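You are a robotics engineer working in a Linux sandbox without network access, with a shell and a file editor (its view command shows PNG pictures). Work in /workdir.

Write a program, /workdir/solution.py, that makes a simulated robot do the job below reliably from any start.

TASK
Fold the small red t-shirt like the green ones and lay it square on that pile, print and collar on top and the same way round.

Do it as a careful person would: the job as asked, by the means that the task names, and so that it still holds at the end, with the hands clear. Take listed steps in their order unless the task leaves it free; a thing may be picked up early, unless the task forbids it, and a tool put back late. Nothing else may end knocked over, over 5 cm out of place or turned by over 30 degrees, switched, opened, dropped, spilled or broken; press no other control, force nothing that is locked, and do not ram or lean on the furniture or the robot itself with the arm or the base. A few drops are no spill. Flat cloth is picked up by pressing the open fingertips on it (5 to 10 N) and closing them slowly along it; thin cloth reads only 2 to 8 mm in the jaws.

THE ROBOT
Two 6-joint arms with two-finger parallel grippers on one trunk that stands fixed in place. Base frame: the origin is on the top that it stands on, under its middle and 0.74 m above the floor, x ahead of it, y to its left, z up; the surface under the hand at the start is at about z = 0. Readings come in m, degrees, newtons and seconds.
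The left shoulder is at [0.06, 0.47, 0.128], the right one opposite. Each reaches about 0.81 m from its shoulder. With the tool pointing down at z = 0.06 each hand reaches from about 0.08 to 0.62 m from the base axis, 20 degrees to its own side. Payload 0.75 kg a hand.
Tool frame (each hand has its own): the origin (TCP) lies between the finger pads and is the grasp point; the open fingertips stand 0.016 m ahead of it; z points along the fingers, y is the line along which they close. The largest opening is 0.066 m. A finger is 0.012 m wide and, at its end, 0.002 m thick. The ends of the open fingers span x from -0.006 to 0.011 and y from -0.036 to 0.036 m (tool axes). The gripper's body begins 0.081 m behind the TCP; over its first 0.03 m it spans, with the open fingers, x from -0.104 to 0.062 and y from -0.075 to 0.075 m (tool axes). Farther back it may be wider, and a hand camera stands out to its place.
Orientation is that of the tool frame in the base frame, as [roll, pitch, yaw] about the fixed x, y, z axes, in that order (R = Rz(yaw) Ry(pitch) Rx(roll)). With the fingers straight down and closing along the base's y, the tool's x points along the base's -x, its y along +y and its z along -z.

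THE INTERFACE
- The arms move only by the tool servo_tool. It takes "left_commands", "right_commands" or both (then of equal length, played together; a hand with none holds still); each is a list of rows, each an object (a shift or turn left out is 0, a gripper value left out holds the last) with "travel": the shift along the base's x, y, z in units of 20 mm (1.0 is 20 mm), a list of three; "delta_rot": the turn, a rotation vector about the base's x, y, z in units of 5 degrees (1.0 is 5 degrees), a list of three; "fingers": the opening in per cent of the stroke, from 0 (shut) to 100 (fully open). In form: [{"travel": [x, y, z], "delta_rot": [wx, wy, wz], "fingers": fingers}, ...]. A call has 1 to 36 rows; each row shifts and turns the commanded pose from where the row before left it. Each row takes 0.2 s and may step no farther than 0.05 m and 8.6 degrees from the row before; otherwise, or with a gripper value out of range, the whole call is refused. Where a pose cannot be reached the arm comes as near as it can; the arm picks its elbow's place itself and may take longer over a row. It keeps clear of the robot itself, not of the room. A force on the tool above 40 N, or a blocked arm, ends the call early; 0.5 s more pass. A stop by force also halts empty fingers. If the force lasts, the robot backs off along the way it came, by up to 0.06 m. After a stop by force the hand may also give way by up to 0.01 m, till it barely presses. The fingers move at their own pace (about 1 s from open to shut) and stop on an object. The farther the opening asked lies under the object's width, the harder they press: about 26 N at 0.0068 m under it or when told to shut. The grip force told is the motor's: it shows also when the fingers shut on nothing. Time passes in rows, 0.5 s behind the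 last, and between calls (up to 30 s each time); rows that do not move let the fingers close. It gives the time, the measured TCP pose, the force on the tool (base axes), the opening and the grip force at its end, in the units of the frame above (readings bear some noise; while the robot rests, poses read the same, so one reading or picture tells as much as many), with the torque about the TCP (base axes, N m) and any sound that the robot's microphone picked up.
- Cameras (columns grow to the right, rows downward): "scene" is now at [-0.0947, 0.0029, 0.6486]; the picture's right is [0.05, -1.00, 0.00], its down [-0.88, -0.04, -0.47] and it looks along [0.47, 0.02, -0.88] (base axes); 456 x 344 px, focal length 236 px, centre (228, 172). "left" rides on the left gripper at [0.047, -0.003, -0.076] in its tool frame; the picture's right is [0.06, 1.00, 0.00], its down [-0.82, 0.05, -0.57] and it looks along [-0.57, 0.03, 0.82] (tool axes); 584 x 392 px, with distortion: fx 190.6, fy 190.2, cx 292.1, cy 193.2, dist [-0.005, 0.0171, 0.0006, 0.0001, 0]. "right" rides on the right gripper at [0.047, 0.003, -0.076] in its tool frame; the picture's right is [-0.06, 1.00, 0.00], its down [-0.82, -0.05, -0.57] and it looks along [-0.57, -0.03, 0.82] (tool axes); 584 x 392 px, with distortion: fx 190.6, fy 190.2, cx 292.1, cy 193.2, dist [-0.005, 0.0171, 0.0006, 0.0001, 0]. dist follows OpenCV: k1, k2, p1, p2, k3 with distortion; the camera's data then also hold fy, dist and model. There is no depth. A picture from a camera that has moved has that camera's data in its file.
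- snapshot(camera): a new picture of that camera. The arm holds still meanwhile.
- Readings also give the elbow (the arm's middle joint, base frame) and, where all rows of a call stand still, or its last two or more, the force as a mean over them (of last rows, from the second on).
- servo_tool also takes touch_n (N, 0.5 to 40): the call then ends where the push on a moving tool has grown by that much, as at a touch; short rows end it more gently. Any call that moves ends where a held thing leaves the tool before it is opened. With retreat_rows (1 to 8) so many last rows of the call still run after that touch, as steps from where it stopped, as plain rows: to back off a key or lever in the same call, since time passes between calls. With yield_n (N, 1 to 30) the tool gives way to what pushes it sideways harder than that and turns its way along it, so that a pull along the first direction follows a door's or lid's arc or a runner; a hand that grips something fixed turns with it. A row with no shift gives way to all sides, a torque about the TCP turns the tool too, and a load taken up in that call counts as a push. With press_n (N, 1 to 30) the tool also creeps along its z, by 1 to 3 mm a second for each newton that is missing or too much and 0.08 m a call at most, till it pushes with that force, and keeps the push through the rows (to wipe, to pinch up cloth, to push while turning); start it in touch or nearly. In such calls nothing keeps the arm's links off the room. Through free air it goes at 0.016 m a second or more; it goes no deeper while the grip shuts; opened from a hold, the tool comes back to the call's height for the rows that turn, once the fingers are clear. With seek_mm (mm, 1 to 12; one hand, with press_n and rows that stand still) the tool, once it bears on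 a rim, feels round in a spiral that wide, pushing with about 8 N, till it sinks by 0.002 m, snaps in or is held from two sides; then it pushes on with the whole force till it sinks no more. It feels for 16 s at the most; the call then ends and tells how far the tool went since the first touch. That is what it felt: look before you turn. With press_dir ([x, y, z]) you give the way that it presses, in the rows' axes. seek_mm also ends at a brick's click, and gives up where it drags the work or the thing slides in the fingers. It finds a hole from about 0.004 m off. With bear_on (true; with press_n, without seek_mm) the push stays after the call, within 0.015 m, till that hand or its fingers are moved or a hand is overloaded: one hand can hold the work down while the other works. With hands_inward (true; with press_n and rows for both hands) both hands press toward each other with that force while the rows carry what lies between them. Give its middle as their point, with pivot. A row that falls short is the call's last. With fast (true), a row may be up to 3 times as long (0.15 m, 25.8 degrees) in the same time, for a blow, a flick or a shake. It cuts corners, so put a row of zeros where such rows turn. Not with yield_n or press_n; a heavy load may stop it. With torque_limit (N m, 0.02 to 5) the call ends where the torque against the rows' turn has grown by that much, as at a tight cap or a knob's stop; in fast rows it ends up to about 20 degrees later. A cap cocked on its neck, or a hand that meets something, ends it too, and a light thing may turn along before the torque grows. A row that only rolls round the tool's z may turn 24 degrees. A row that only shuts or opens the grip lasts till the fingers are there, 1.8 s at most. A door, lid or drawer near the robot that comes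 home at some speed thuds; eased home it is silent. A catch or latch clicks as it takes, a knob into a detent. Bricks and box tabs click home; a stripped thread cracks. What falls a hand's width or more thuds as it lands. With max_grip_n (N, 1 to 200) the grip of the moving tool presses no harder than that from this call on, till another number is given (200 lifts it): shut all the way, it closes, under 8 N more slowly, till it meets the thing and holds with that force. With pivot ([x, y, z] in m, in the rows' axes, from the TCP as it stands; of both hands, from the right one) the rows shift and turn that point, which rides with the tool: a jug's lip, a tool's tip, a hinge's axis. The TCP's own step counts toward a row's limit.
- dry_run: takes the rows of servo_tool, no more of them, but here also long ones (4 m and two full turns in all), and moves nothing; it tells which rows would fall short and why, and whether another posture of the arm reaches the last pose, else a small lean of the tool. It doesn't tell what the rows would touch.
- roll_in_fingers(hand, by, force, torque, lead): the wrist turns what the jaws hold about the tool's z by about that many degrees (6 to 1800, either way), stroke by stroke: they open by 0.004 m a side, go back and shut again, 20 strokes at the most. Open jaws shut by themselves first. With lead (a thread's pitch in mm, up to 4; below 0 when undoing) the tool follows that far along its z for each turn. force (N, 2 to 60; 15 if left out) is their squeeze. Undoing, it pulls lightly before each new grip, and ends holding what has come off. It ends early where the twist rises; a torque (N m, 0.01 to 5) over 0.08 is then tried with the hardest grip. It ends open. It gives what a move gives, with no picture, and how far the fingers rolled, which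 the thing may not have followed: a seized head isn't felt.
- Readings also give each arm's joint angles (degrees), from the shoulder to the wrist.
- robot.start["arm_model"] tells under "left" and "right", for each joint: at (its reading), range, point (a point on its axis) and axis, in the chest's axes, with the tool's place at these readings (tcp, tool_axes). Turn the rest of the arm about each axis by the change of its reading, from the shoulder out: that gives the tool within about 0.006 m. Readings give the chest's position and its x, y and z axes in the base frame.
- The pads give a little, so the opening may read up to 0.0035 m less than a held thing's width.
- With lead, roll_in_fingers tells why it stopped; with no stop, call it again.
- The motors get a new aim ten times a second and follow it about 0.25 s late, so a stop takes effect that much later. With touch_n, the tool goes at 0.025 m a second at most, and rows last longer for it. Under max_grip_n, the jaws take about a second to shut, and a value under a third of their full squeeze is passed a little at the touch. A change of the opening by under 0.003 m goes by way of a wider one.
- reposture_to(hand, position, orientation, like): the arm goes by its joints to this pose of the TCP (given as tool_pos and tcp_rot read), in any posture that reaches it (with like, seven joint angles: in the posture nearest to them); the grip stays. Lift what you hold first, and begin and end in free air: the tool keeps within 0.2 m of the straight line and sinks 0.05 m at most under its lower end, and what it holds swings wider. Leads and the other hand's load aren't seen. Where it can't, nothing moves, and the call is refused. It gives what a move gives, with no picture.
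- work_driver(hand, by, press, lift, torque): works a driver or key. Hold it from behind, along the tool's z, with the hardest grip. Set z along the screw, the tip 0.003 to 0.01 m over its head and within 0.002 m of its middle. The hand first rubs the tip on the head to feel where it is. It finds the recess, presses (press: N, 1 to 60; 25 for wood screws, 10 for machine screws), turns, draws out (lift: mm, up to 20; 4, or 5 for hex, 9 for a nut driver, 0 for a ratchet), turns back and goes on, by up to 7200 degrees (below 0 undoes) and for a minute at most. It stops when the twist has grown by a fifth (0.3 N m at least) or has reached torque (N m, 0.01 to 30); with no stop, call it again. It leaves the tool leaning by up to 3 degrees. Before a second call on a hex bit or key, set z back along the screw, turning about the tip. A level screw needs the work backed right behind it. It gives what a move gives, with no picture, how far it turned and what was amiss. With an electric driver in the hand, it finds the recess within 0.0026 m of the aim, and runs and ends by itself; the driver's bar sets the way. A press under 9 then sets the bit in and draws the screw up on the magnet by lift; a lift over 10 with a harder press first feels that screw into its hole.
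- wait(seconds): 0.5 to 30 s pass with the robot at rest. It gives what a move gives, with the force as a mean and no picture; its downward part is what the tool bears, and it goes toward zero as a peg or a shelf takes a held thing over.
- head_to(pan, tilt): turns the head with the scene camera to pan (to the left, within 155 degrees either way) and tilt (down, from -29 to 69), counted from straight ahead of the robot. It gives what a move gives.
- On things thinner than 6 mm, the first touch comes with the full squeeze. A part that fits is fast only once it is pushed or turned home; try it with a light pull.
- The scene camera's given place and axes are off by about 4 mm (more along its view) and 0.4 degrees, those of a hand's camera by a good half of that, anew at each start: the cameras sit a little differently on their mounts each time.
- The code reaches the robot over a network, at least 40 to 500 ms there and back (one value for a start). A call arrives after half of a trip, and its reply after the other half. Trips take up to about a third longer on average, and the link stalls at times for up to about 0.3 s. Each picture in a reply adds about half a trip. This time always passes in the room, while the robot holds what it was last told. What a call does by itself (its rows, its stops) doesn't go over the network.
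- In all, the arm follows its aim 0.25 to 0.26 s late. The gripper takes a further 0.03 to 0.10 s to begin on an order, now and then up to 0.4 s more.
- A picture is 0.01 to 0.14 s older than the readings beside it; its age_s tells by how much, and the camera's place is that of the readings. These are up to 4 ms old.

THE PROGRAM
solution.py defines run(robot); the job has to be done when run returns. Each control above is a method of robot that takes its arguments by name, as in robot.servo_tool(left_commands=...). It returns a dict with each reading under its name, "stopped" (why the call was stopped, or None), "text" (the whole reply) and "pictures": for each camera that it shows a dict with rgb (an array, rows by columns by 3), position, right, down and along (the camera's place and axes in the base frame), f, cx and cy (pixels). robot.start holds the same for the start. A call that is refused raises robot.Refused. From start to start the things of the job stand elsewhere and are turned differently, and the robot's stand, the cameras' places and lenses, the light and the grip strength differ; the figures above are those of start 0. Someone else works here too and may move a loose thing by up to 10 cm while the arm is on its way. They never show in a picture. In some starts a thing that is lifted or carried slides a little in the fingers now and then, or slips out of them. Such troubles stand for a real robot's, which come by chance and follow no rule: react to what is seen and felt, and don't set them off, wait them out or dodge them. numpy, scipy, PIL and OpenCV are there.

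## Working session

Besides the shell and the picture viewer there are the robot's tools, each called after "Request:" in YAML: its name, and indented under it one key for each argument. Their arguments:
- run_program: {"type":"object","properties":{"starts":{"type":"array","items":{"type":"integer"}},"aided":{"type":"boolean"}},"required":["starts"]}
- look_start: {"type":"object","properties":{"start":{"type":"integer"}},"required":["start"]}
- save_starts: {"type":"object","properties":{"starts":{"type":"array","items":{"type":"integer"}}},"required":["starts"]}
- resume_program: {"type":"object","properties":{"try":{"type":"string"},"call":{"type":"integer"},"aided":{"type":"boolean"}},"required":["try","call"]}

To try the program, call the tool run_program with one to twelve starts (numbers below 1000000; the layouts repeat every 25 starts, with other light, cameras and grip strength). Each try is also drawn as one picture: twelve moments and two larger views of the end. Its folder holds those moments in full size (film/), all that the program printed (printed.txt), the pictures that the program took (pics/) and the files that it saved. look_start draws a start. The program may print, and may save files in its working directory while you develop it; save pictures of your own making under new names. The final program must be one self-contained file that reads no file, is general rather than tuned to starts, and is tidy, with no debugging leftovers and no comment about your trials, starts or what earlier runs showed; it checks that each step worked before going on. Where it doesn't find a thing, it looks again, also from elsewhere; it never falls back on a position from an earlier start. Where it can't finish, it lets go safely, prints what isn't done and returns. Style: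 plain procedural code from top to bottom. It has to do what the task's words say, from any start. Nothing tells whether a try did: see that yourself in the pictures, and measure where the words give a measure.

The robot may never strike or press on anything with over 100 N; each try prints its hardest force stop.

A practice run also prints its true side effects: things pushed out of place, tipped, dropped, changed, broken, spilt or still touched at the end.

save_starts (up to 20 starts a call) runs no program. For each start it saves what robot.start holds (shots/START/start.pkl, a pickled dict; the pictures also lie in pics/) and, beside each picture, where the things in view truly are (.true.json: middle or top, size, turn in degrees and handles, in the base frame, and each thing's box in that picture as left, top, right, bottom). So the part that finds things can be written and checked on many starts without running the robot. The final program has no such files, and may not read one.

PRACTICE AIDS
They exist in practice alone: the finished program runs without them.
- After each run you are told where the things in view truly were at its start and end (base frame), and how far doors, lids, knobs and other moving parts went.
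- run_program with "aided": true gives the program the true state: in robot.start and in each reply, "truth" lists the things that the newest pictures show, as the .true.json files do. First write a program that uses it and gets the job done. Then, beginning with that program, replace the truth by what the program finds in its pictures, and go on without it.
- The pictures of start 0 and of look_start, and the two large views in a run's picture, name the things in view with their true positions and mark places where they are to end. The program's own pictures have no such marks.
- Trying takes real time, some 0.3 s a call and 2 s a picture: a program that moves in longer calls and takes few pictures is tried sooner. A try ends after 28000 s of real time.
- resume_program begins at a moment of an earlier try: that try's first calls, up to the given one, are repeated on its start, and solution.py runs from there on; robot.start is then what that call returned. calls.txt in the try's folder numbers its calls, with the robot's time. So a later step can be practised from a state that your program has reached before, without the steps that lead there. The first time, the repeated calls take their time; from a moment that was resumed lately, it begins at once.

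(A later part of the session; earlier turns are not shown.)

Request:
run_program:
  starts: [13,14,15,16,17,18,19,20,21,22,23,24]

```text
start 13: the program ran to its end; ended at 226 s after 129 calls; force stops 0; side effects: none; picture: runs/033_start13/film.png
truly, at the start (base frame, m): small red t-shirt middle [0.419, -0.028, 0.002], its own corners (two of the hem, then the upper outer ends) [[0.178, -0.18, 0.002], [0.198, 0.152, 0.002], [0.55, 0.216, 0.003], [0.518, -0.287, 0.003]], the middle of its top edge [0.622, -0.041, 0.002], 100% lying open; folded green t-shirt middle [0.347, 0.397, 0.031], turned -76.0 degrees; folded green t-shirt middle [0.357, 0.409, 0.01], turned -79.0 degrees
truly, at the end (base frame, m): small red t-shirt middle [0.346, 0.404, 0.052], its own corners (two of the hem, then the upper outer ends) [[0.404, 0.467, 0.05], [0.439, 0.372, 0.049], [0.365, 0.448, 0.05], [0.395, 0.364, 0.053]], the middle of its top edge [0.454, 0.442, 0.027], 29% lying open; folded green t-shirt middle [0.336, 0.403, 0.031], turned -71.0 degrees; folded green t-shirt middle [0.355, 0.41, 0.01], turned -78.0 degrees; blue work shorts middle [0.325, -0.528, 0.027], its own corners (two of the hem, then the upper outer ends) [[0.363, -0.485, 0.002], [0.236, -0.49, 0.001], [0.295, -0.488, 0.013], [0.325, -0.439, 0.001]], the middle of its top edge [0.184, -0.504, 0.034], 24% lying open; brown sample box right back ear middle [0.352, 0.679, 0.002], turned to 0.0 degrees (shut 90.0, open 0.0); brown sample box right lid wing middle [0.449, 0.689, 0.002], turned to 0.0 degrees (shut 90.0, open 0.0); brown sample box right side middle [0.253, 0.679, 0.002], turned to 0.0 degrees (shut 90.0, open 0.0)
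truly, parts that move: brown sample box right back ear turns from 90 (shut) to 0 (open) degrees: 0 at the start, 0 to 0 on the way, 0 at the end; brown sample box right lid wing turns from 90 (shut) to 0 (open) degrees: 0 at the start, 0 to 0 on the way, 0 at the end; brown sample box right side turns from 90 (shut) to 0 (open) degrees: 0 at the start, 0 to 0 on the way, 0 at the end; brown sample box right front ear turns from 90 (shut) to 0 (open) degrees: -0 at the start, -0 to -0 on the way, -0 at the end; brown sample box lid turns from 90 (shut) to 0 (open) degrees: 0 at the start, 0 to 0 on the way, 0 at the end; brown sample box back wall turns from 90 (shut) to 0 (open) degrees: -0 at the start, -0 to -0 on the way, -0 at the end; brown sample box lid flap turns from 90 (shut) to 0 (open) degrees: 0 at the start, 0 to 0 on the way, 0 at the end; brown sample box front wall turns from 90 (shut) to 0 (open) degrees: -0 at the start, -0 to -0 on the way, -0 at the end
The shirt lies folded on the pile.

start 14: the program ran to its end; ended at 230 s after 138 calls; force stops 0; side effects: none; picture: runs/033_start14/film.png
truly, at the start (base frame, m): small red t-shirt middle [0.451, 0.051, 0.002], its own corners (two of the hem, then the upper outer ends) [[0.229, -0.128, 0.002], [0.211, 0.205, 0.002], [0.551, 0.31, 0.003], [0.58, -0.194, 0.003]], the middle of its top edge [0.654, 0.063, 0.002], 100% lying open; folded green t-shirt middle [0.328, 0.51, 0.031], turned -94.0 degrees; folded green t-shirt middle [0.338, 0.509, 0.01], turned -96.0 degrees
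truly, at the end (base frame, m): small red t-shirt middle [0.321, 0.515, 0.052], its own corners (two of the hem, then the upper outer ends) [[0.403, 0.548, 0.051], [0.4, 0.465, 0.05], [0.35, 0.564, 0.054], [0.333, 0.483, 0.047]], the middle of its top edge [0.442, 0.508, 0.043], 30% lying open; blue work shorts middle [0.325, -0.428, 0.027], its own corners (two of the hem, then the upper outer ends) [[0.363, -0.385, 0.002], [0.236, -0.39, 0.001], [0.295, -0.388, 0.013], [0.325, -0.339, 0.001]], the middle of its top edge [0.184, -0.404, 0.034], 24% lying open; folded green t-shirt middle [0.327, 0.511, 0.031], turned -93.0 degrees; folded green t-shirt middle [0.338, 0.51, 0.01], turned -96.0 degrees
truly, parts that move: brown sample box right lid wing turns from 90 (shut) to 0 (open) degrees: 0 at the start, 0 to 0 on the way, 0 at the end; brown sample box right back ear turns from 90 (shut) to 0 (open) degrees: 0 at the start, 0 to 0 on the way, 0 at the end; brown sample box right side turns from 90 (shut) to 0 (open) degrees: 0 at the start, 0 to 0 on the way, 0 at the end; brown sample box right front ear turns from 90 (shut) to 0 (open) degrees: -0 at the start, -0 to -0 on the way, -0 at the end; brown sample box back wall turns from 90 (shut) to 0 (open) degrees: -0 at the start, -0 to -0 on the way, -0 at the end; brown sample box lid turns from 90 (shut) to 0 (open) degrees: 0 at the start, 0 to 0 on the way, 0 at the end; brown sample box front wall turns from 90 (shut) to 0 (open) degrees: -0 at the start, -0 to -0 on the way, -0 at the end; brown sample box lid flap turns from 90 (shut) to 0 (open) degrees: 0 at the start, 0 to 0 on the way, 0 at the end
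The shirt lies folded on the pile.

start 15: the program ran to its end; ended at 194 s after 124 calls; force stops 0; side effects: none; picture: runs/033_start15/film.png
truly, at the start (base frame, m): small red t-shirt middle [0.446, -0.004, 0.002], its own corners (two of the hem, then the upper outer ends) [[0.237, -0.198, 0.002], [0.196, 0.132, 0.002], [0.529, 0.26, 0.003], [0.591, -0.24, 0.003]], the middle of its top edge [0.647, 0.021, 0.002], 100% lying open; folded green t-shirt middle [0.383, 0.399, 0.031], turned -73.0 degrees; folded green t-shirt middle [0.393, 0.411, 0.01], turned -76.0 degrees
truly, at the end (base frame, m): small red t-shirt middle [0.367, 0.399, 0.053], its own corners (two of the hem, then the upper outer ends) [[0.443, 0.489, 0.052], [0.472, 0.403, 0.051], [0.334, 0.423, 0.046], [0.399, 0.353, 0.056]], the middle of its top edge [0.479, 0.433, 0.047], 29% lying open; folded green t-shirt middle [0.383, 0.4, 0.031], turned -73.0 degrees; folded green t-shirt middle [0.393, 0.411, 0.01], turned -76.0 degrees; blue work shorts middle [0.325, -0.528, 0.027], its own corners (two of the hem, then the upper outer ends) [[0.363, -0.485, 0.002], [0.236, -0.49, 0.001], [0.295, -0.488, 0.013], [0.325, -0.439, 0.001]], the middle of its top edge [0.184, -0.504, 0.034], 24% lying open; brown sample box right back ear middle [0.352, 0.679, 0.002], turned to 0.0 degrees (shut 90.0, open 0.0); brown sample box right lid wing middle [0.449, 0.689, 0.002], turned to 0.0 degrees (shut 90.0, open 0.0); brown sample box right side middle [0.253, 0.679, 0.002], turned to 0.0 degrees (shut 90.0, open 0.0)
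truly, parts that move: brown sample box right back ear turns from 90 (shut) to 0 (open) degrees: 0 at the start, 0 to 0 on the way, 0 at the end; brown sample box right lid wing turns from 90 (shut) to 0 (open) degrees: 0 at the start, 0 to 0 on the way, 0 at the end; brown sample box right side turns from 90 (shut) to 0 (open) degrees: 0 at the start, 0 to 0 on the way, 0 at the end; brown sample box lid turns from 90 (shut) to 0 (open) degrees: 0 at the start, 0 to 0 on the way, 0 at the end; brown sample box back wall turns from 90 (shut) to 0 (open) degrees: -0 at the start, -0 to -0 on the way, -0 at the end; brown sample box lid flap turns from 90 (shut) to 0 (open) degrees: 0 at the start, 0 to 0 on the way, 0 at the end; brown sample box right front ear turns from 90 (shut) to 0 (open) degrees: -0 at the start, -0 to -0 on the way, -0 at the end; brown sample box front wall turns from 90 (shut) to 0 (open) degrees: -0 at the start, -0 to -0 on the way, -0 at the end
The shirt lies folded on the pile.

start 16: the program ran to its end; ended at 205 s after 119 calls; force stops 0; side effects: none; picture: runs/033_start16/film.png
truly, at the start (base frame, m): small red t-shirt middle [0.393, 0.026, 0.002], its own corners (two of the hem, then the upper outer ends) [[0.234, -0.211, 0.002], [0.118, 0.101, 0.002], [0.412, 0.303, 0.003], [0.588, -0.17, 0.003]], the middle of its top edge [0.583, 0.097, 0.002], 100% lying open; folded green t-shirt middle [0.402, 0.47, 0.031], turned -100.0 degrees; folded green t-shirt middle [0.412, 0.468, 0.01], turned -103.0 degrees; blue work shorts middle [0.325, -0.478, 0.027], its own corners (two of the hem, then the upper outer ends) [[0.363, -0.435, 0.002], [0.236, -0.44, 0.001], [0.295, -0.438, 0.013], [0.325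, -0.389, 0.001]], the middle of its top edge [0.184, -0.454, 0.034], 24% lying open
truly, at the end (base frame, m): small red t-shirt middle [0.388, 0.471, 0.054], its own corners (two of the hem, then the upper outer ends) [[0.487, 0.462, 0.049], [0.472, 0.421, 0.052], [0.433, 0.495, 0.056], [0.362, 0.451, 0.052]], the middle of its top edge [0.498, 0.459, 0.05], 27% lying open; folded green t-shirt middle [0.402, 0.47, 0.031], turned -100.0 degrees; blue work shorts middle [0.325, -0.478, 0.027], its own corners (two of the hem, then the upper outer ends) [[0.363, -0.435, 0.002], [0.236, -0.44, 0.001], [0.295, -0.438, 0.013], [0.325, -0.389, 0.001]], the middle of its top edge [0.184, -0.454, 0.034], 24% lying open; folded green t-shirt middle [0.412, 0.468, 0.01], turned -103.0 degrees; brown sample box right back ear middle [0.352, 0.729, 0.002], turned to 0.0 degrees (shut 90.0, open 0.0)
truly, parts that move: brown sample box right back ear turns from 90 (shut) to 0 (open) degrees: 0 at the start, 0 to 0 on the way, 0 at the end; brown sample box right lid wing turns from 90 (shut) to 0 (open) degrees: 0 at the start, 0 to 0 on the way, 0 at the end; brown sample box right side turns from 90 (shut) to 0 (open) degrees: 0 at the start, 0 to 0 on the way, 0 at the end; brown sample box right front ear turns from 90 (shut) to 0 (open) degrees: -0 at the start, -0 to -0 on the way, -0 at the end; brown sample box lid turns from 90 (shut) to 0 (open) degrees: 0 at the start, 0 to 0 on the way, 0 at the end; brown sample box lid flap turns from 90 (shut) to 0 (open) degrees: 0 at the start, 0 to 0 on the way, 0 at the end; brown sample box back wall turns from 90 (shut) to 0 (open) degrees: -0 at the start, -0 to -0 on the way, -0 at the end; brown sample box front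 wall turns from 90 (shut) to 0 (open) degrees: -0 at the start, -0 to -0 on the way, -0 at the end
The shirt lies folded on the pile.

start 17: the program ran to its end; ended at 297 s after 202 calls; force stops 0; side effects: none; picture: runs/033_start17/film.png
truly, at the start (base frame, m): small red t-shirt middle [0.449, -0.099, 0.002], its own corners (two of the hem, then the upper outer ends) [[0.239, -0.292, 0.002], [0.199, 0.038, 0.002], [0.533, 0.165, 0.003], [0.593, -0.336, 0.003]], the middle of its top edge [0.65, -0.075, 0.002], 100% lying open; folded green t-shirt middle [0.422, 0.372, 0.031], turned -114.0 degrees; folded green t-shirt middle [0.431, 0.376, 0.01], turned -116.0 degrees
truly, at the end (base frame, m): small red t-shirt middle [0.495, 0.0, 0.013], its own corners (two of the hem, then the upper outer ends) [[0.592, 0.034, 0.007], [0.582, -0.019, 0.016], [0.499, 0.018, 0.005], [0.521, -0.045, 0.015]], the middle of its top edge [0.61, -0.011, 0.002], 27% lying open; folded green t-shirt middle [0.422, 0.372, 0.031], turned -114.0 degrees; folded green t-shirt middle [0.431, 0.376, 0.01], turned -116.0 degrees; blue work shorts middle [0.325, -0.578, 0.027], its own corners (two of the hem, then the upper outer ends) [[0.363, -0.535, 0.002], [0.236, -0.54, 0.001], [0.296, -0.537, 0.013], [0.325, -0.489, 0.001]], the middle of its top edge [0.184, -0.554, 0.034], 24% lying open; brown sample box right back ear middle [0.351, 0.629, 0.002], turned to 0.0 degrees (shut 90.0, open 0.0); brown sample box right lid wing middle [0.448, 0.64, 0.002], turned to 0.0 degrees (shut 90.0, open 0.0); brown sample box right side middle [0.253, 0.629, 0.002], turned to 0.0 degrees (shut 90.0, open 0.0); brown sample box right front ear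 middle [0.153, 0.629, 0.002], turned to -0.0 degrees (shut 90.0, open 0.0)
truly, parts that move: brown sample box right back ear turns from 90 (shut) to 0 (open) degrees: 0 at the start, 0 to 0 on the way, 0 at the end; brown sample box right lid wing turns from 90 (shut) to 0 (open) degrees: 0 at the start, 0 to 0 on the way, 0 at the end; brown sample box right side turns from 90 (shut) to 0 (open) degrees: 0 at the start, 0 to 0 on the way, 0 at the end; brown sample box right front ear turns from 90 (shut) to 0 (open) degrees: -0 at the start, -0 to -0 on the way, -0 at the end
Not done: laying it on the pile (the folded shirt does not come onto the pile).

start 18: the program ran to its end; ended at 229 s after 168 calls; force stops 0; side effects: child shirt is still touched; picture: runs/033_start18/film.png
truly, at the start (base frame, m): small red t-shirt middle [0.44, -0.052, 0.002], its own corners (two of the hem, then the upper outer ends) [[0.253, -0.267, 0.002], [0.177, 0.058, 0.002], [0.494, 0.22, 0.003], [0.609, -0.271, 0.003]], the middle of its top edge [0.637, -0.005, 0.002], 100% lying open; folded green t-shirt middle [0.348, 0.438, 0.031], turned -93.0 degrees; folded green t-shirt middle [0.358, 0.437, 0.01], turned -96.0 degrees
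truly, at the end (base frame, m): small red t-shirt middle [0.426, 0.367, 0.084], its own corners (two of the hem, then the upper outer ends) [[0.568, 0.329, 0.002], [0.425, 0.182, 0.011], [0.471, 0.409, 0.001], [0.336, 0.453, 0.122]], the middle of its top edge [0.414, 0.462, 0.225], 33% lying open; folded green t-shirt middle [0.348, 0.438, 0.031], turned -93.0 degrees; folded green t-shirt middle [0.358, 0.437, 0.01], turned -96.0 degrees; blue work shorts middle [0.325, -0.528, 0.027], its own corners (two of the hem, then the upper outer ends) [[0.363, -0.485, 0.002], [0.236, -0.49, 0.001], [0.295, -0.488, 0.013], [0.325, -0.439, 0.001]], the middle of its top edge [0.184, -0.504, 0.034], 24% lying open; brown sample box right back ear middle [0.352, 0.679, 0.002], turned to 0.0 degrees (shut 90.0, open 0.0); brown sample box right lid wing middle [0.449, 0.689, 0.002], turned to 0.0 degrees (shut 90.0, open 0.0); brown sample box right side middle [0.253, 0.679, 0.002], turned to 0.0 degrees (shut 90.0, open 0.0)
truly, parts that move: brown sample box right back ear turns from 90 (shut) to 0 (open) degrees: 0 at the start, 0 to 0 on the way, 0 at the end; brown sample box right lid wing turns from 90 (shut) to 0 (open) degrees: 0 at the start, 0 to 0 on the way, 0 at the end; brown sample box right side turns from 90 (shut) to 0 (open) degrees: 0 at the start, 0 to 0 on the way, 0 at the end; brown sample box lid flap turns from 90 (shut) to 0 (open) degrees: 0 at the start, 0 to 0 on the way, 0 at the end; brown sample box lid turns from 90 (shut) to 0 (open) degrees: 0 at the start, 0 to 0 on the way, 0 at the end
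Not done: laying it on the pile (the folded shirt does not come onto the pile).

start 19: the program ran to its end; ended at 188 s after 124 calls; force stops 0; side effects: none; picture: runs/033_start19/film.png
truly, at the start (base frame, m): small red t-shirt middle [0.384, -0.05, 0.002], its own corners (two of the hem, then the upper outer ends) [[0.207, -0.274, 0.002], [0.116, 0.047, 0.002], [0.426, 0.224, 0.003], [0.563, -0.262, 0.003]], the middle of its top edge [0.579, 0.005, 0.002], 100% lying open; folded green t-shirt middle [0.383, 0.424, 0.031], turned -102.0 degrees; folded green t-shirt middle [0.393, 0.423, 0.01], turned -105.0 degrees; blue work shorts middle [0.325, -0.528, 0.027], its own corners (two of the hem, then the upper outer ends) [[0.363, -0.485, 0.002], [0.236, -0.49, 0.001], [0.296, -0.487, 0.013], [0.325, -0.439, 0.001]], the middle of its top edge [0.184, -0.504, 0.034], 24% lying open
truly, at the end (base frame, m): small red t-shirt middle [0.371, 0.428, 0.053], its own corners (two of the hem, then the upper outer ends) [[0.49, 0.463, 0.051], [0.442, 0.366, 0.05], [0.415, 0.45, 0.051], [0.356, 0.361, 0.05]], the middle of its top edge [0.482, 0.425, 0.044], 28% lying open; folded green t-shirt middle [0.383, 0.424, 0.031], turned -102.0 degrees; folded green t-shirt middle [0.393, 0.423, 0.01], turned -105.0 degrees; blue work shorts middle [0.325, -0.528, 0.027], its own corners (two of the hem, then the upper outer ends) [[0.363, -0.485, 0.002], [0.236, -0.49, 0.001], [0.296, -0.487, 0.013], [0.325, -0.439, 0.001]], the middle of its top edge [0.184, -0.504, 0.034], 24% lying open; brown sample box right back ear middle [0.351, 0.679, 0.002], turned to 0.0 degrees (shut 90.0, open 0.0); brown sample box right lid wing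 middle [0.448, 0.69, 0.002], turned to 0.0 degrees (shut 90.0, open 0.0); brown sample box right side middle [0.253, 0.679, 0.002], turned to 0.0 degrees (shut 90.0, open 0.0)
truly, parts that move: brown sample box right back ear turns from 90 (shut) to 0 (open) degrees: 0 at the start, 0 to 0 on the way, 0 at the end; brown sample box right lid wing turns from 90 (shut) to 0 (open) degrees: 0 at the start, 0 to 0 on the way, 0 at the end; brown sample box right side turns from 90 (shut) to 0 (open) degrees: 0 at the start, 0 to 0 on the way, 0 at the end; brown sample box right front ear turns from 90 (shut) to 0 (open) degrees: -0 at the start, -0 to -0 on the way, -0 at the end; brown sample box back wall turns from 90 (shut) to 0 (open) degrees: -0 at the start, -0 to -0 on the way, -0 at the end; brown sample box lid turns from 90 (shut) to 0 (open) degrees: 0 at the start, 0 to 0 on the way, 0 at the end; brown sample box lid flap turns from 90 (shut) to 0 (open) degrees: 0 at the start, 0 to 0 on the way, 0 at the end; brown sample box front wall turns from 90 (shut) to 0 (open) degrees: -0 at the start, -0 to -0 on the way, -0 at the end
The shirt lies folded on the pile.

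start 20: the program ran to its end; ended at 191 s after 126 calls; force stops 0; side effects: none; picture: runs/033_start20/film.png
truly, at the start (base frame, m): small red t-shirt middle [0.448, 0.004, 0.002], its own corners (two of the hem, then the upper outer ends) [[0.247, -0.198, 0.002], [0.192, 0.13, 0.002], [0.52, 0.272, 0.003], [0.598, -0.225, 0.004]], the middle of its top edge [0.648, 0.037, 0.002], 100% lying open; folded green t-shirt middle [0.318, 0.443, 0.031], turned -81.0 degrees; folded green t-shirt middle [0.329, 0.454, 0.01], turned -83.0 degrees
truly, at the end (base frame, m): small red t-shirt middle [0.297, 0.439, 0.054], its own corners (two of the hem, then the upper outer ends) [[0.397, 0.469, 0.048], [0.391, 0.416, 0.05], [0.337, 0.496, 0.055], [0.275, 0.38, 0.052]], the middle of its top edge [0.406, 0.473, 0.05], 25% lying open; folded green t-shirt middle [0.318, 0.443, 0.031], turned -80.0 degrees; folded green t-shirt middle [0.329, 0.454, 0.01], turned -83.0 degrees; blue work shorts middle [0.325, -0.528, 0.027], its own corners (two of the hem, then the upper outer ends) [[0.363, -0.485, 0.002], [0.236, -0.49, 0.001], [0.296, -0.487, 0.013], [0.325, -0.439, 0.001]], the middle of its top edge [0.184, -0.504, 0.034], 24% lying open; brown sample box right back ear middle [0.351, 0.679, 0.002], turned to 0.0 degrees (shut 90.0, open 0.0); brown sample box right lid wing middle [0.448, 0.69, 0.002], turned to 0.0 degrees (shut 90.0, open 0.0); brown sample box right side middle [0.253, 0.679, 0.002], turned to 0.0 degrees (shut 90.0, open 0.0)
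truly, parts that move: brown sample box right back ear turns from 90 (shut) to 0 (open) degrees: 0 at the start, 0 to 0 on the way, 0 at the end; brown sample box right lid wing turns from 90 (shut) to 0 (open) degrees: 0 at the start, 0 to 0 on the way, 0 at the end; brown sample box right side turns from 90 (shut) to 0 (open) degrees: 0 at the start, 0 to 0 on the way, 0 at the end; brown sample box right front ear turns from 90 (shut) to 0 (open) degrees: -0 at the start, -0 to -0 on the way, -0 at the end; brown sample box back wall turns from 90 (shut) to 0 (open) degrees: -0 at the start, -0 to -0 on the way, -0 at the end; brown sample box lid turns from 90 (shut) to 0 (open) degrees: 0 at the start, 0 to 0 on the way, 0 at the end; brown sample box lid flap turns from 90 (shut) to 0 (open) degrees: 0 at the start, 0 to 0 on the way, 0 at the end; brown sample box front wall turns from 90 (shut) to 0 (open) degrees: -0 at the start, -0 to -0 on the way, -0 at the end
The shirt lies folded on the pile.

start 21: the program ran to its end; ended at 189 s after 122 calls; force stops 0; side effects: none; picture: runs/033_start21/film.png
truly, at the start (base frame, m): small red t-shirt middle [0.388, 0.063, 0.002], its own corners (two of the hem, then the upper outer ends) [[0.147, -0.09, 0.002], [0.167, 0.243, 0.002], [0.518, 0.308, 0.003], [0.488, -0.196, 0.003]], the middle of its top edge [0.591, 0.051, 0.002], 100% lying open; folded green t-shirt middle [0.32, 0.481, 0.031], turned -73.0 degrees; folded green t-shirt middle [0.33, 0.492, 0.01], turned -75.0 degrees; blue work shorts middle [0.325, -0.428, 0.027], its own corners (two of the hem, then the upper outer ends) [[0.363, -0.385, 0.002], [0.236, -0.39, 0.001], [0.295, -0.388, 0.013], [0.325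, -0.339, 0.001]], the middle of its top edge [0.184, -0.404, 0.034], 24% lying open
truly, at the end (base frame, m): small red t-shirt middle [0.305, 0.479, 0.055], its own corners (two of the hem, then the upper outer ends) [[0.394, 0.54, 0.055], [0.403, 0.465, 0.051], [0.32, 0.49, 0.051], [0.276, 0.427, 0.049]], the middle of its top edge [0.404, 0.535, 0.049], 27% lying open; blue work shorts middle [0.325, -0.428, 0.027], its own corners (two of the hem, then the upper outer ends) [[0.363, -0.385, 0.002], [0.236, -0.39, 0.001], [0.295, -0.388, 0.013], [0.325, -0.339, 0.001]], the middle of its top edge [0.184, -0.404, 0.034], 24% lying open; folded green t-shirt middle [0.32, 0.481, 0.031], turned -73.0 degrees; folded green t-shirt middle [0.33, 0.492, 0.01], turned -75.0 degrees
truly, parts that move: brown sample box right lid wing turns from 90 (shut) to 0 (open) degrees: 0 at the start, 0 to 0 on the way, 0 at the end; brown sample box right back ear turns from 90 (shut) to 0 (open) degrees: 0 at the start, 0 to 0 on the way, 0 at the end; brown sample box right side turns from 90 (shut) to 0 (open) degrees: 0 at the start, 0 to 0 on the way, 0 at the end; brown sample box right front ear turns from 90 (shut) to 0 (open) degrees: -0 at the start, -0 to -0 on the way, -0 at the end; brown sample box back wall turns from 90 (shut) to 0 (open) degrees: -0 at the start, -0 to -0 on the way, -0 at the end; brown sample box lid turns from 90 (shut) to 0 (open) degrees: 0 at the start, 0 to 0 on the way, 0 at the end; brown sample box front wall turns from 90 (shut) to 0 (open) degrees: -0 at the start, -0 to -0 on the way, -0 at the end; brown sample box wall top turns from 90 (shut) to 0 (open) degrees: -0 at the start, -0 to -0 on the way, -0 at the end
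The shirt lies folded on the pile.

start 22: the program ran to its end; ended at 204 s after 128 calls; force stops 0; side effects: none; picture: runs/033_start22/film.png
truly, at the start (base frame, m): small red t-shirt middle [0.416, 0.184, 0.002], its own corners (two of the hem, then the upper outer ends) [[0.205, -0.008, 0.002], [0.167, 0.323, 0.002], [0.502, 0.447, 0.003], [0.558, -0.054, 0.003]], the middle of its top edge [0.618, 0.206, 0.002], 100% lying open; blue work shorts middle [0.325, -0.328, 0.027], its own corners (two of the hem, then the upper outer ends) [[0.363, -0.285, 0.002], [0.236, -0.29, 0.001], [0.295, -0.288, 0.013], [0.325, -0.239, 0.001]], the middle of its top edge [0.184, -0.304, 0.034], 24% lying open; folded green t-shirt middle [0.297, 0.624, 0.031], turned -70.0 degrees; folded green t-shirt middle [0.306, 0.633, 0.01], turned -73.0 degrees
truly, at the end (base frame, m): small red t-shirt middle [0.284, 0.618, 0.054], its own corners (two of the hem, then the upper outer ends) [[0.363, 0.665, 0.048], [0.374, 0.601, 0.049], [0.308, 0.68, 0.056], [0.286, 0.587, 0.049]], the middle of its top edge [0.392, 0.665, 0.043], 28% lying open; blue work shorts middle [0.325, -0.328, 0.027], its own corners (two of the hem, then the upper outer ends) [[0.363, -0.285, 0.002], [0.236, -0.29, 0.001], [0.295, -0.287, 0.013], [0.325, -0.239, 0.001]], the middle of its top edge [0.184, -0.304, 0.034], 24% lying open; folded green t-shirt middle [0.297, 0.624, 0.031], turned -70.0 degrees; folded green t-shirt middle [0.306, 0.633, 0.01], turned -73.0 degrees
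truly, parts that move: brown sample box right lid wing turns from 90 (shut) to 0 (open) degrees: 0 at the start, 0 to 0 on the way, 0 at the end; brown sample box right back ear turns from 90 (shut) to 0 (open) degrees: 0 at the start, 0 to 0 on the way, 0 at the end; brown sample box right side turns from 90 (shut) to 0 (open) degrees: 0 at the start, 0 to 0 on the way, 0 at the end; brown sample box right front ear turns from 90 (shut) to 0 (open) degrees: -0 at the start, -0 to -0 on the way, -0 at the end; brown sample box lid turns from 90 (shut) to 0 (open) degrees: 0 at the start, 0 to 0 on the way, 0 at the end; brown sample box back wall turns from 90 (shut) to 0 (open) degrees: -0 at the start, -0 to -0 on the way, -0 at the end; brown sample box lid flap turns from 90 (shut) to 0 (open) degrees: 0 at the start, 0 to 0 on the way, 0 at the end; brown sample box front wall turns from 90 (shut) to 0 (open) degrees: -0 at the start, -0 to -0 on the way, -0 at the end
The shirt lies folded on the pile.

start 23: the program ran to its end; ended at 182 s after 124 calls; force stops 0; side effects: none; picture: runs/033_start23/film.png
truly, at the start (base frame, m): small red t-shirt middle [0.407, -0.014, 0.002], its own corners (two of the hem, then the upper outer ends) [[0.174, -0.179, 0.002], [0.177, 0.154, 0.002], [0.524, 0.238, 0.003], [0.52, -0.267, 0.003]], the middle of its top edge [0.61, -0.015, 0.002], 100% lying open; folded green t-shirt middle [0.373, 0.42, 0.031], turned -74.0 degrees; folded green t-shirt middle [0.383, 0.432, 0.01], turned -77.0 degrees; blue work shorts middle [0.325, -0.528, 0.027], its own corners (two of the hem, then the upper outer ends) [[0.363, -0.485, 0.002], [0.236, -0.49, 0.001], [0.296, -0.487, 0.013], [0.325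, -0.439, 0.001]], the middle of its top edge [0.184, -0.504, 0.034], 24% lying open
truly, at the end (base frame, m): small red t-shirt middle [0.362, 0.42, 0.053], its own corners (two of the hem, then the upper outer ends) [[0.429, 0.48, 0.051], [0.451, 0.396, 0.05], [0.391, 0.457, 0.047], [0.405, 0.384, 0.054]], the middle of its top edge [0.471, 0.469, 0.043], 30% lying open; folded green t-shirt middle [0.373, 0.421, 0.031], turned -74.0 degrees; folded green t-shirt middle [0.383, 0.432, 0.01], turned -77.0 degrees; blue work shorts middle [0.325, -0.528, 0.027], its own corners (two of the hem, then the upper outer ends) [[0.363, -0.485, 0.002], [0.236, -0.49, 0.001], [0.296, -0.487, 0.013], [0.325, -0.439, 0.001]], the middle of its top edge [0.184, -0.504, 0.034], 24% lying open; brown sample box right back ear middle [0.351, 0.679, 0.002], turned to 0.0 degrees (shut 90.0, open 0.0); brown sample box right lid wing middle [0.448, 0.69, 0.002], turned to 0.0 degrees (shut 90.0, open 0.0); brown sample box right side middle [0.253, 0.679, 0.002], turned to 0.0 degrees (shut 90.0, open 0.0)
truly, parts that move: brown sample box right back ear turns from 90 (shut) to 0 (open) degrees: 0 at the start, 0 to 0 on the way, 0 at the end; brown sample box right lid wing turns from 90 (shut) to 0 (open) degrees: 0 at the start, 0 to 0 on the way, 0 at the end; brown sample box right side turns from 90 (shut) to 0 (open) degrees: 0 at the start, 0 to 0 on the way, 0 at the end; brown sample box lid flap turns from 90 (shut) to 0 (open) degrees: 0 at the start, 0 to 0 on the way, 0 at the end; brown sample box lid turns from 90 (shut) to 0 (open) degrees: 0 at the start, 0 to 0 on the way, 0 at the end; brown sample box right front ear turns from 90 (shut) to 0 (open)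 degrees: -0 at the start, -0 to -0 on the way, -0 at the end; brown sample box back wall turns from 90 (shut) to 0 (open) degrees: -0 at the start, -0 to -0 on the way, -0 at the end; brown sample box front wall turns from 90 (shut) to 0 (open) degrees: -0 at the start, -0 to -0 on the way, -0 at the end
The shirt lies folded on the pile.

start 24: the program ran to its end; ended at 214 s after 137 calls; force stops 0; side effects: none; picture: runs/033_start24/film.png
truly, at the start (base frame, m): small red t-shirt middle [0.388, 0.092, 0.002], its own corners (two of the hem, then the upper outer ends) [[0.139, -0.048, 0.002], [0.177, 0.283, 0.002], [0.531, 0.329, 0.003], [0.471, -0.171, 0.002]], the middle of its top edge [0.59, 0.069, 0.002], 100% lying open; folded green t-shirt middle [0.344, 0.505, 0.031], turned -107.0 degrees; folded green t-shirt middle [0.353, 0.506, 0.01], turned -110.0 degrees; blue work shorts middle [0.325, -0.428, 0.027], its own corners (two of the hem, then the upper outer ends) [[0.363, -0.385, 0.002], [0.236, -0.39, 0.001], [0.296, -0.387, 0.013], [0.325, -0.339, 0.001]], the middle of its top edge [0.184, -0.404, 0.034], 24% lying open
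truly, at the end (base frame, m): small red t-shirt middle [0.327, 0.51, 0.053], its own corners (two of the hem, then the upper outer ends) [[0.414, 0.514, 0.052], [0.374, 0.44, 0.051], [0.387, 0.551, 0.057], [0.34, 0.445, 0.055]], the middle of its top edge [0.445, 0.483, 0.043], 29% lying open; blue work shorts middle [0.325, -0.428, 0.027], its own corners (two of the hem, then the upper outer ends) [[0.363, -0.385, 0.002], [0.236, -0.39, 0.001], [0.296, -0.387, 0.013], [0.325, -0.339, 0.001]], the middle of its top edge [0.184, -0.404, 0.034], 24% lying open; folded green t-shirt middle [0.344, 0.505, 0.031], turned -107.0 degrees; folded green t-shirt middle [0.353, 0.506, 0.01], turned -110.0 degrees
truly, parts that move: brown sample box right lid wing turns from 90 (shut) to 0 (open) degrees: 0 at the start, 0 to 0 on the way, 0 at the end; brown sample box right back ear turns from 90 (shut) to 0 (open) degrees: 0 at the start, 0 to 0 on the way, 0 at the end; brown sample box right side turns from 90 (shut) to 0 (open) degrees: 0 at the start, 0 to 0 on the way, 0 at the end; brown sample box right front ear turns from 90 (shut) to 0 (open) degrees: -0 at the start, -0 to -0 on the way, -0 at the end; brown sample box back wall turns from 90 (shut) to 0 (open) degrees: -0 at the start, -0 to -0 on the way, -0 at the end; brown sample box lid turns from 90 (shut) to 0 (open) degrees: 0 at the start, 0 to 0 on the way, 0 at the end; brown sample box lid flap turns from 90 (shut) to 0 (open) degrees: 0 at the start, 0 to 0 on the way, 0 at the end; brown sample box front wall turns from 90 (shut) to 0 (open) degrees: -0 at the start, -0 to -0 on the way, -0 at the end
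The shirt lies folded on the pile.
```

```bash
cd /workdir; ls runs/031_start250/pics | head -8; ls runs/031_start250/pics | tail -4; cat runs/031_start250/pics/$(ls runs/031_start250/pics | grep scene.json | tail -1) | head -c 700; echo; cat rect.py
```

```text
000_left.json
000_left.png
000_right.json
000_right.png
000_scene.json
000_scene.png
006_scene.json
006_scene.png
145_scene.json
145_scene.png
147_left.json
147_left.png
{"position": [-0.0888, 0.015, 0.6565], "right": [0.207, -0.9783, 0.0], "down": [-0.802, -0.1697, -0.5727], "along": [0.5603, 0.1185, -0.8198], "f": 184.0, "cx": 228.0, "cy": 172.0, "age_s": 0.122}
import numpy as np,cv2,pickle
def project(p,P):
    d=np.asarray(P,float)-np.asarray(p['position'])
    z=d@np.asarray(p['along']); z=np.where(z>1e-3,z,1e-3)
    x=d@np.asarray(p['right'])/z; y=d@np.asarray(p['down'])/z
    if 'dist' in p:
        k1,k2,p1,p2,k3=p['dist']; r=x*x+y*y; g=1+k1*r+k2*r*r+k3*r**3
        x,y=x*g+2*p1*x*y+p2*(r+2*x*x),y*g+p1*(r+2*y*y)+2*p2*x*y
    return np.stack([p['cx']+p['f']*x,p['cy']+p.get('fy',p['f'])*y],-1)
def top(p,z=0,x0=0.0,x1=0.75,y0=-0.5,y1=0.7,res=0.001):
    xs=np.arange(x1,x0,-res); ys=np.arange(y1,y0,-res)
    Y,X=np.meshgrid(ys,xs)
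    uv=project(p,np.stack([X,Y,np.full_like(X,z)],-1)).astype(np.float32)
    return cv2.remap(p['rgb'],uv[...,0],uv[...,1],cv2.INTER_CUBIC)
```

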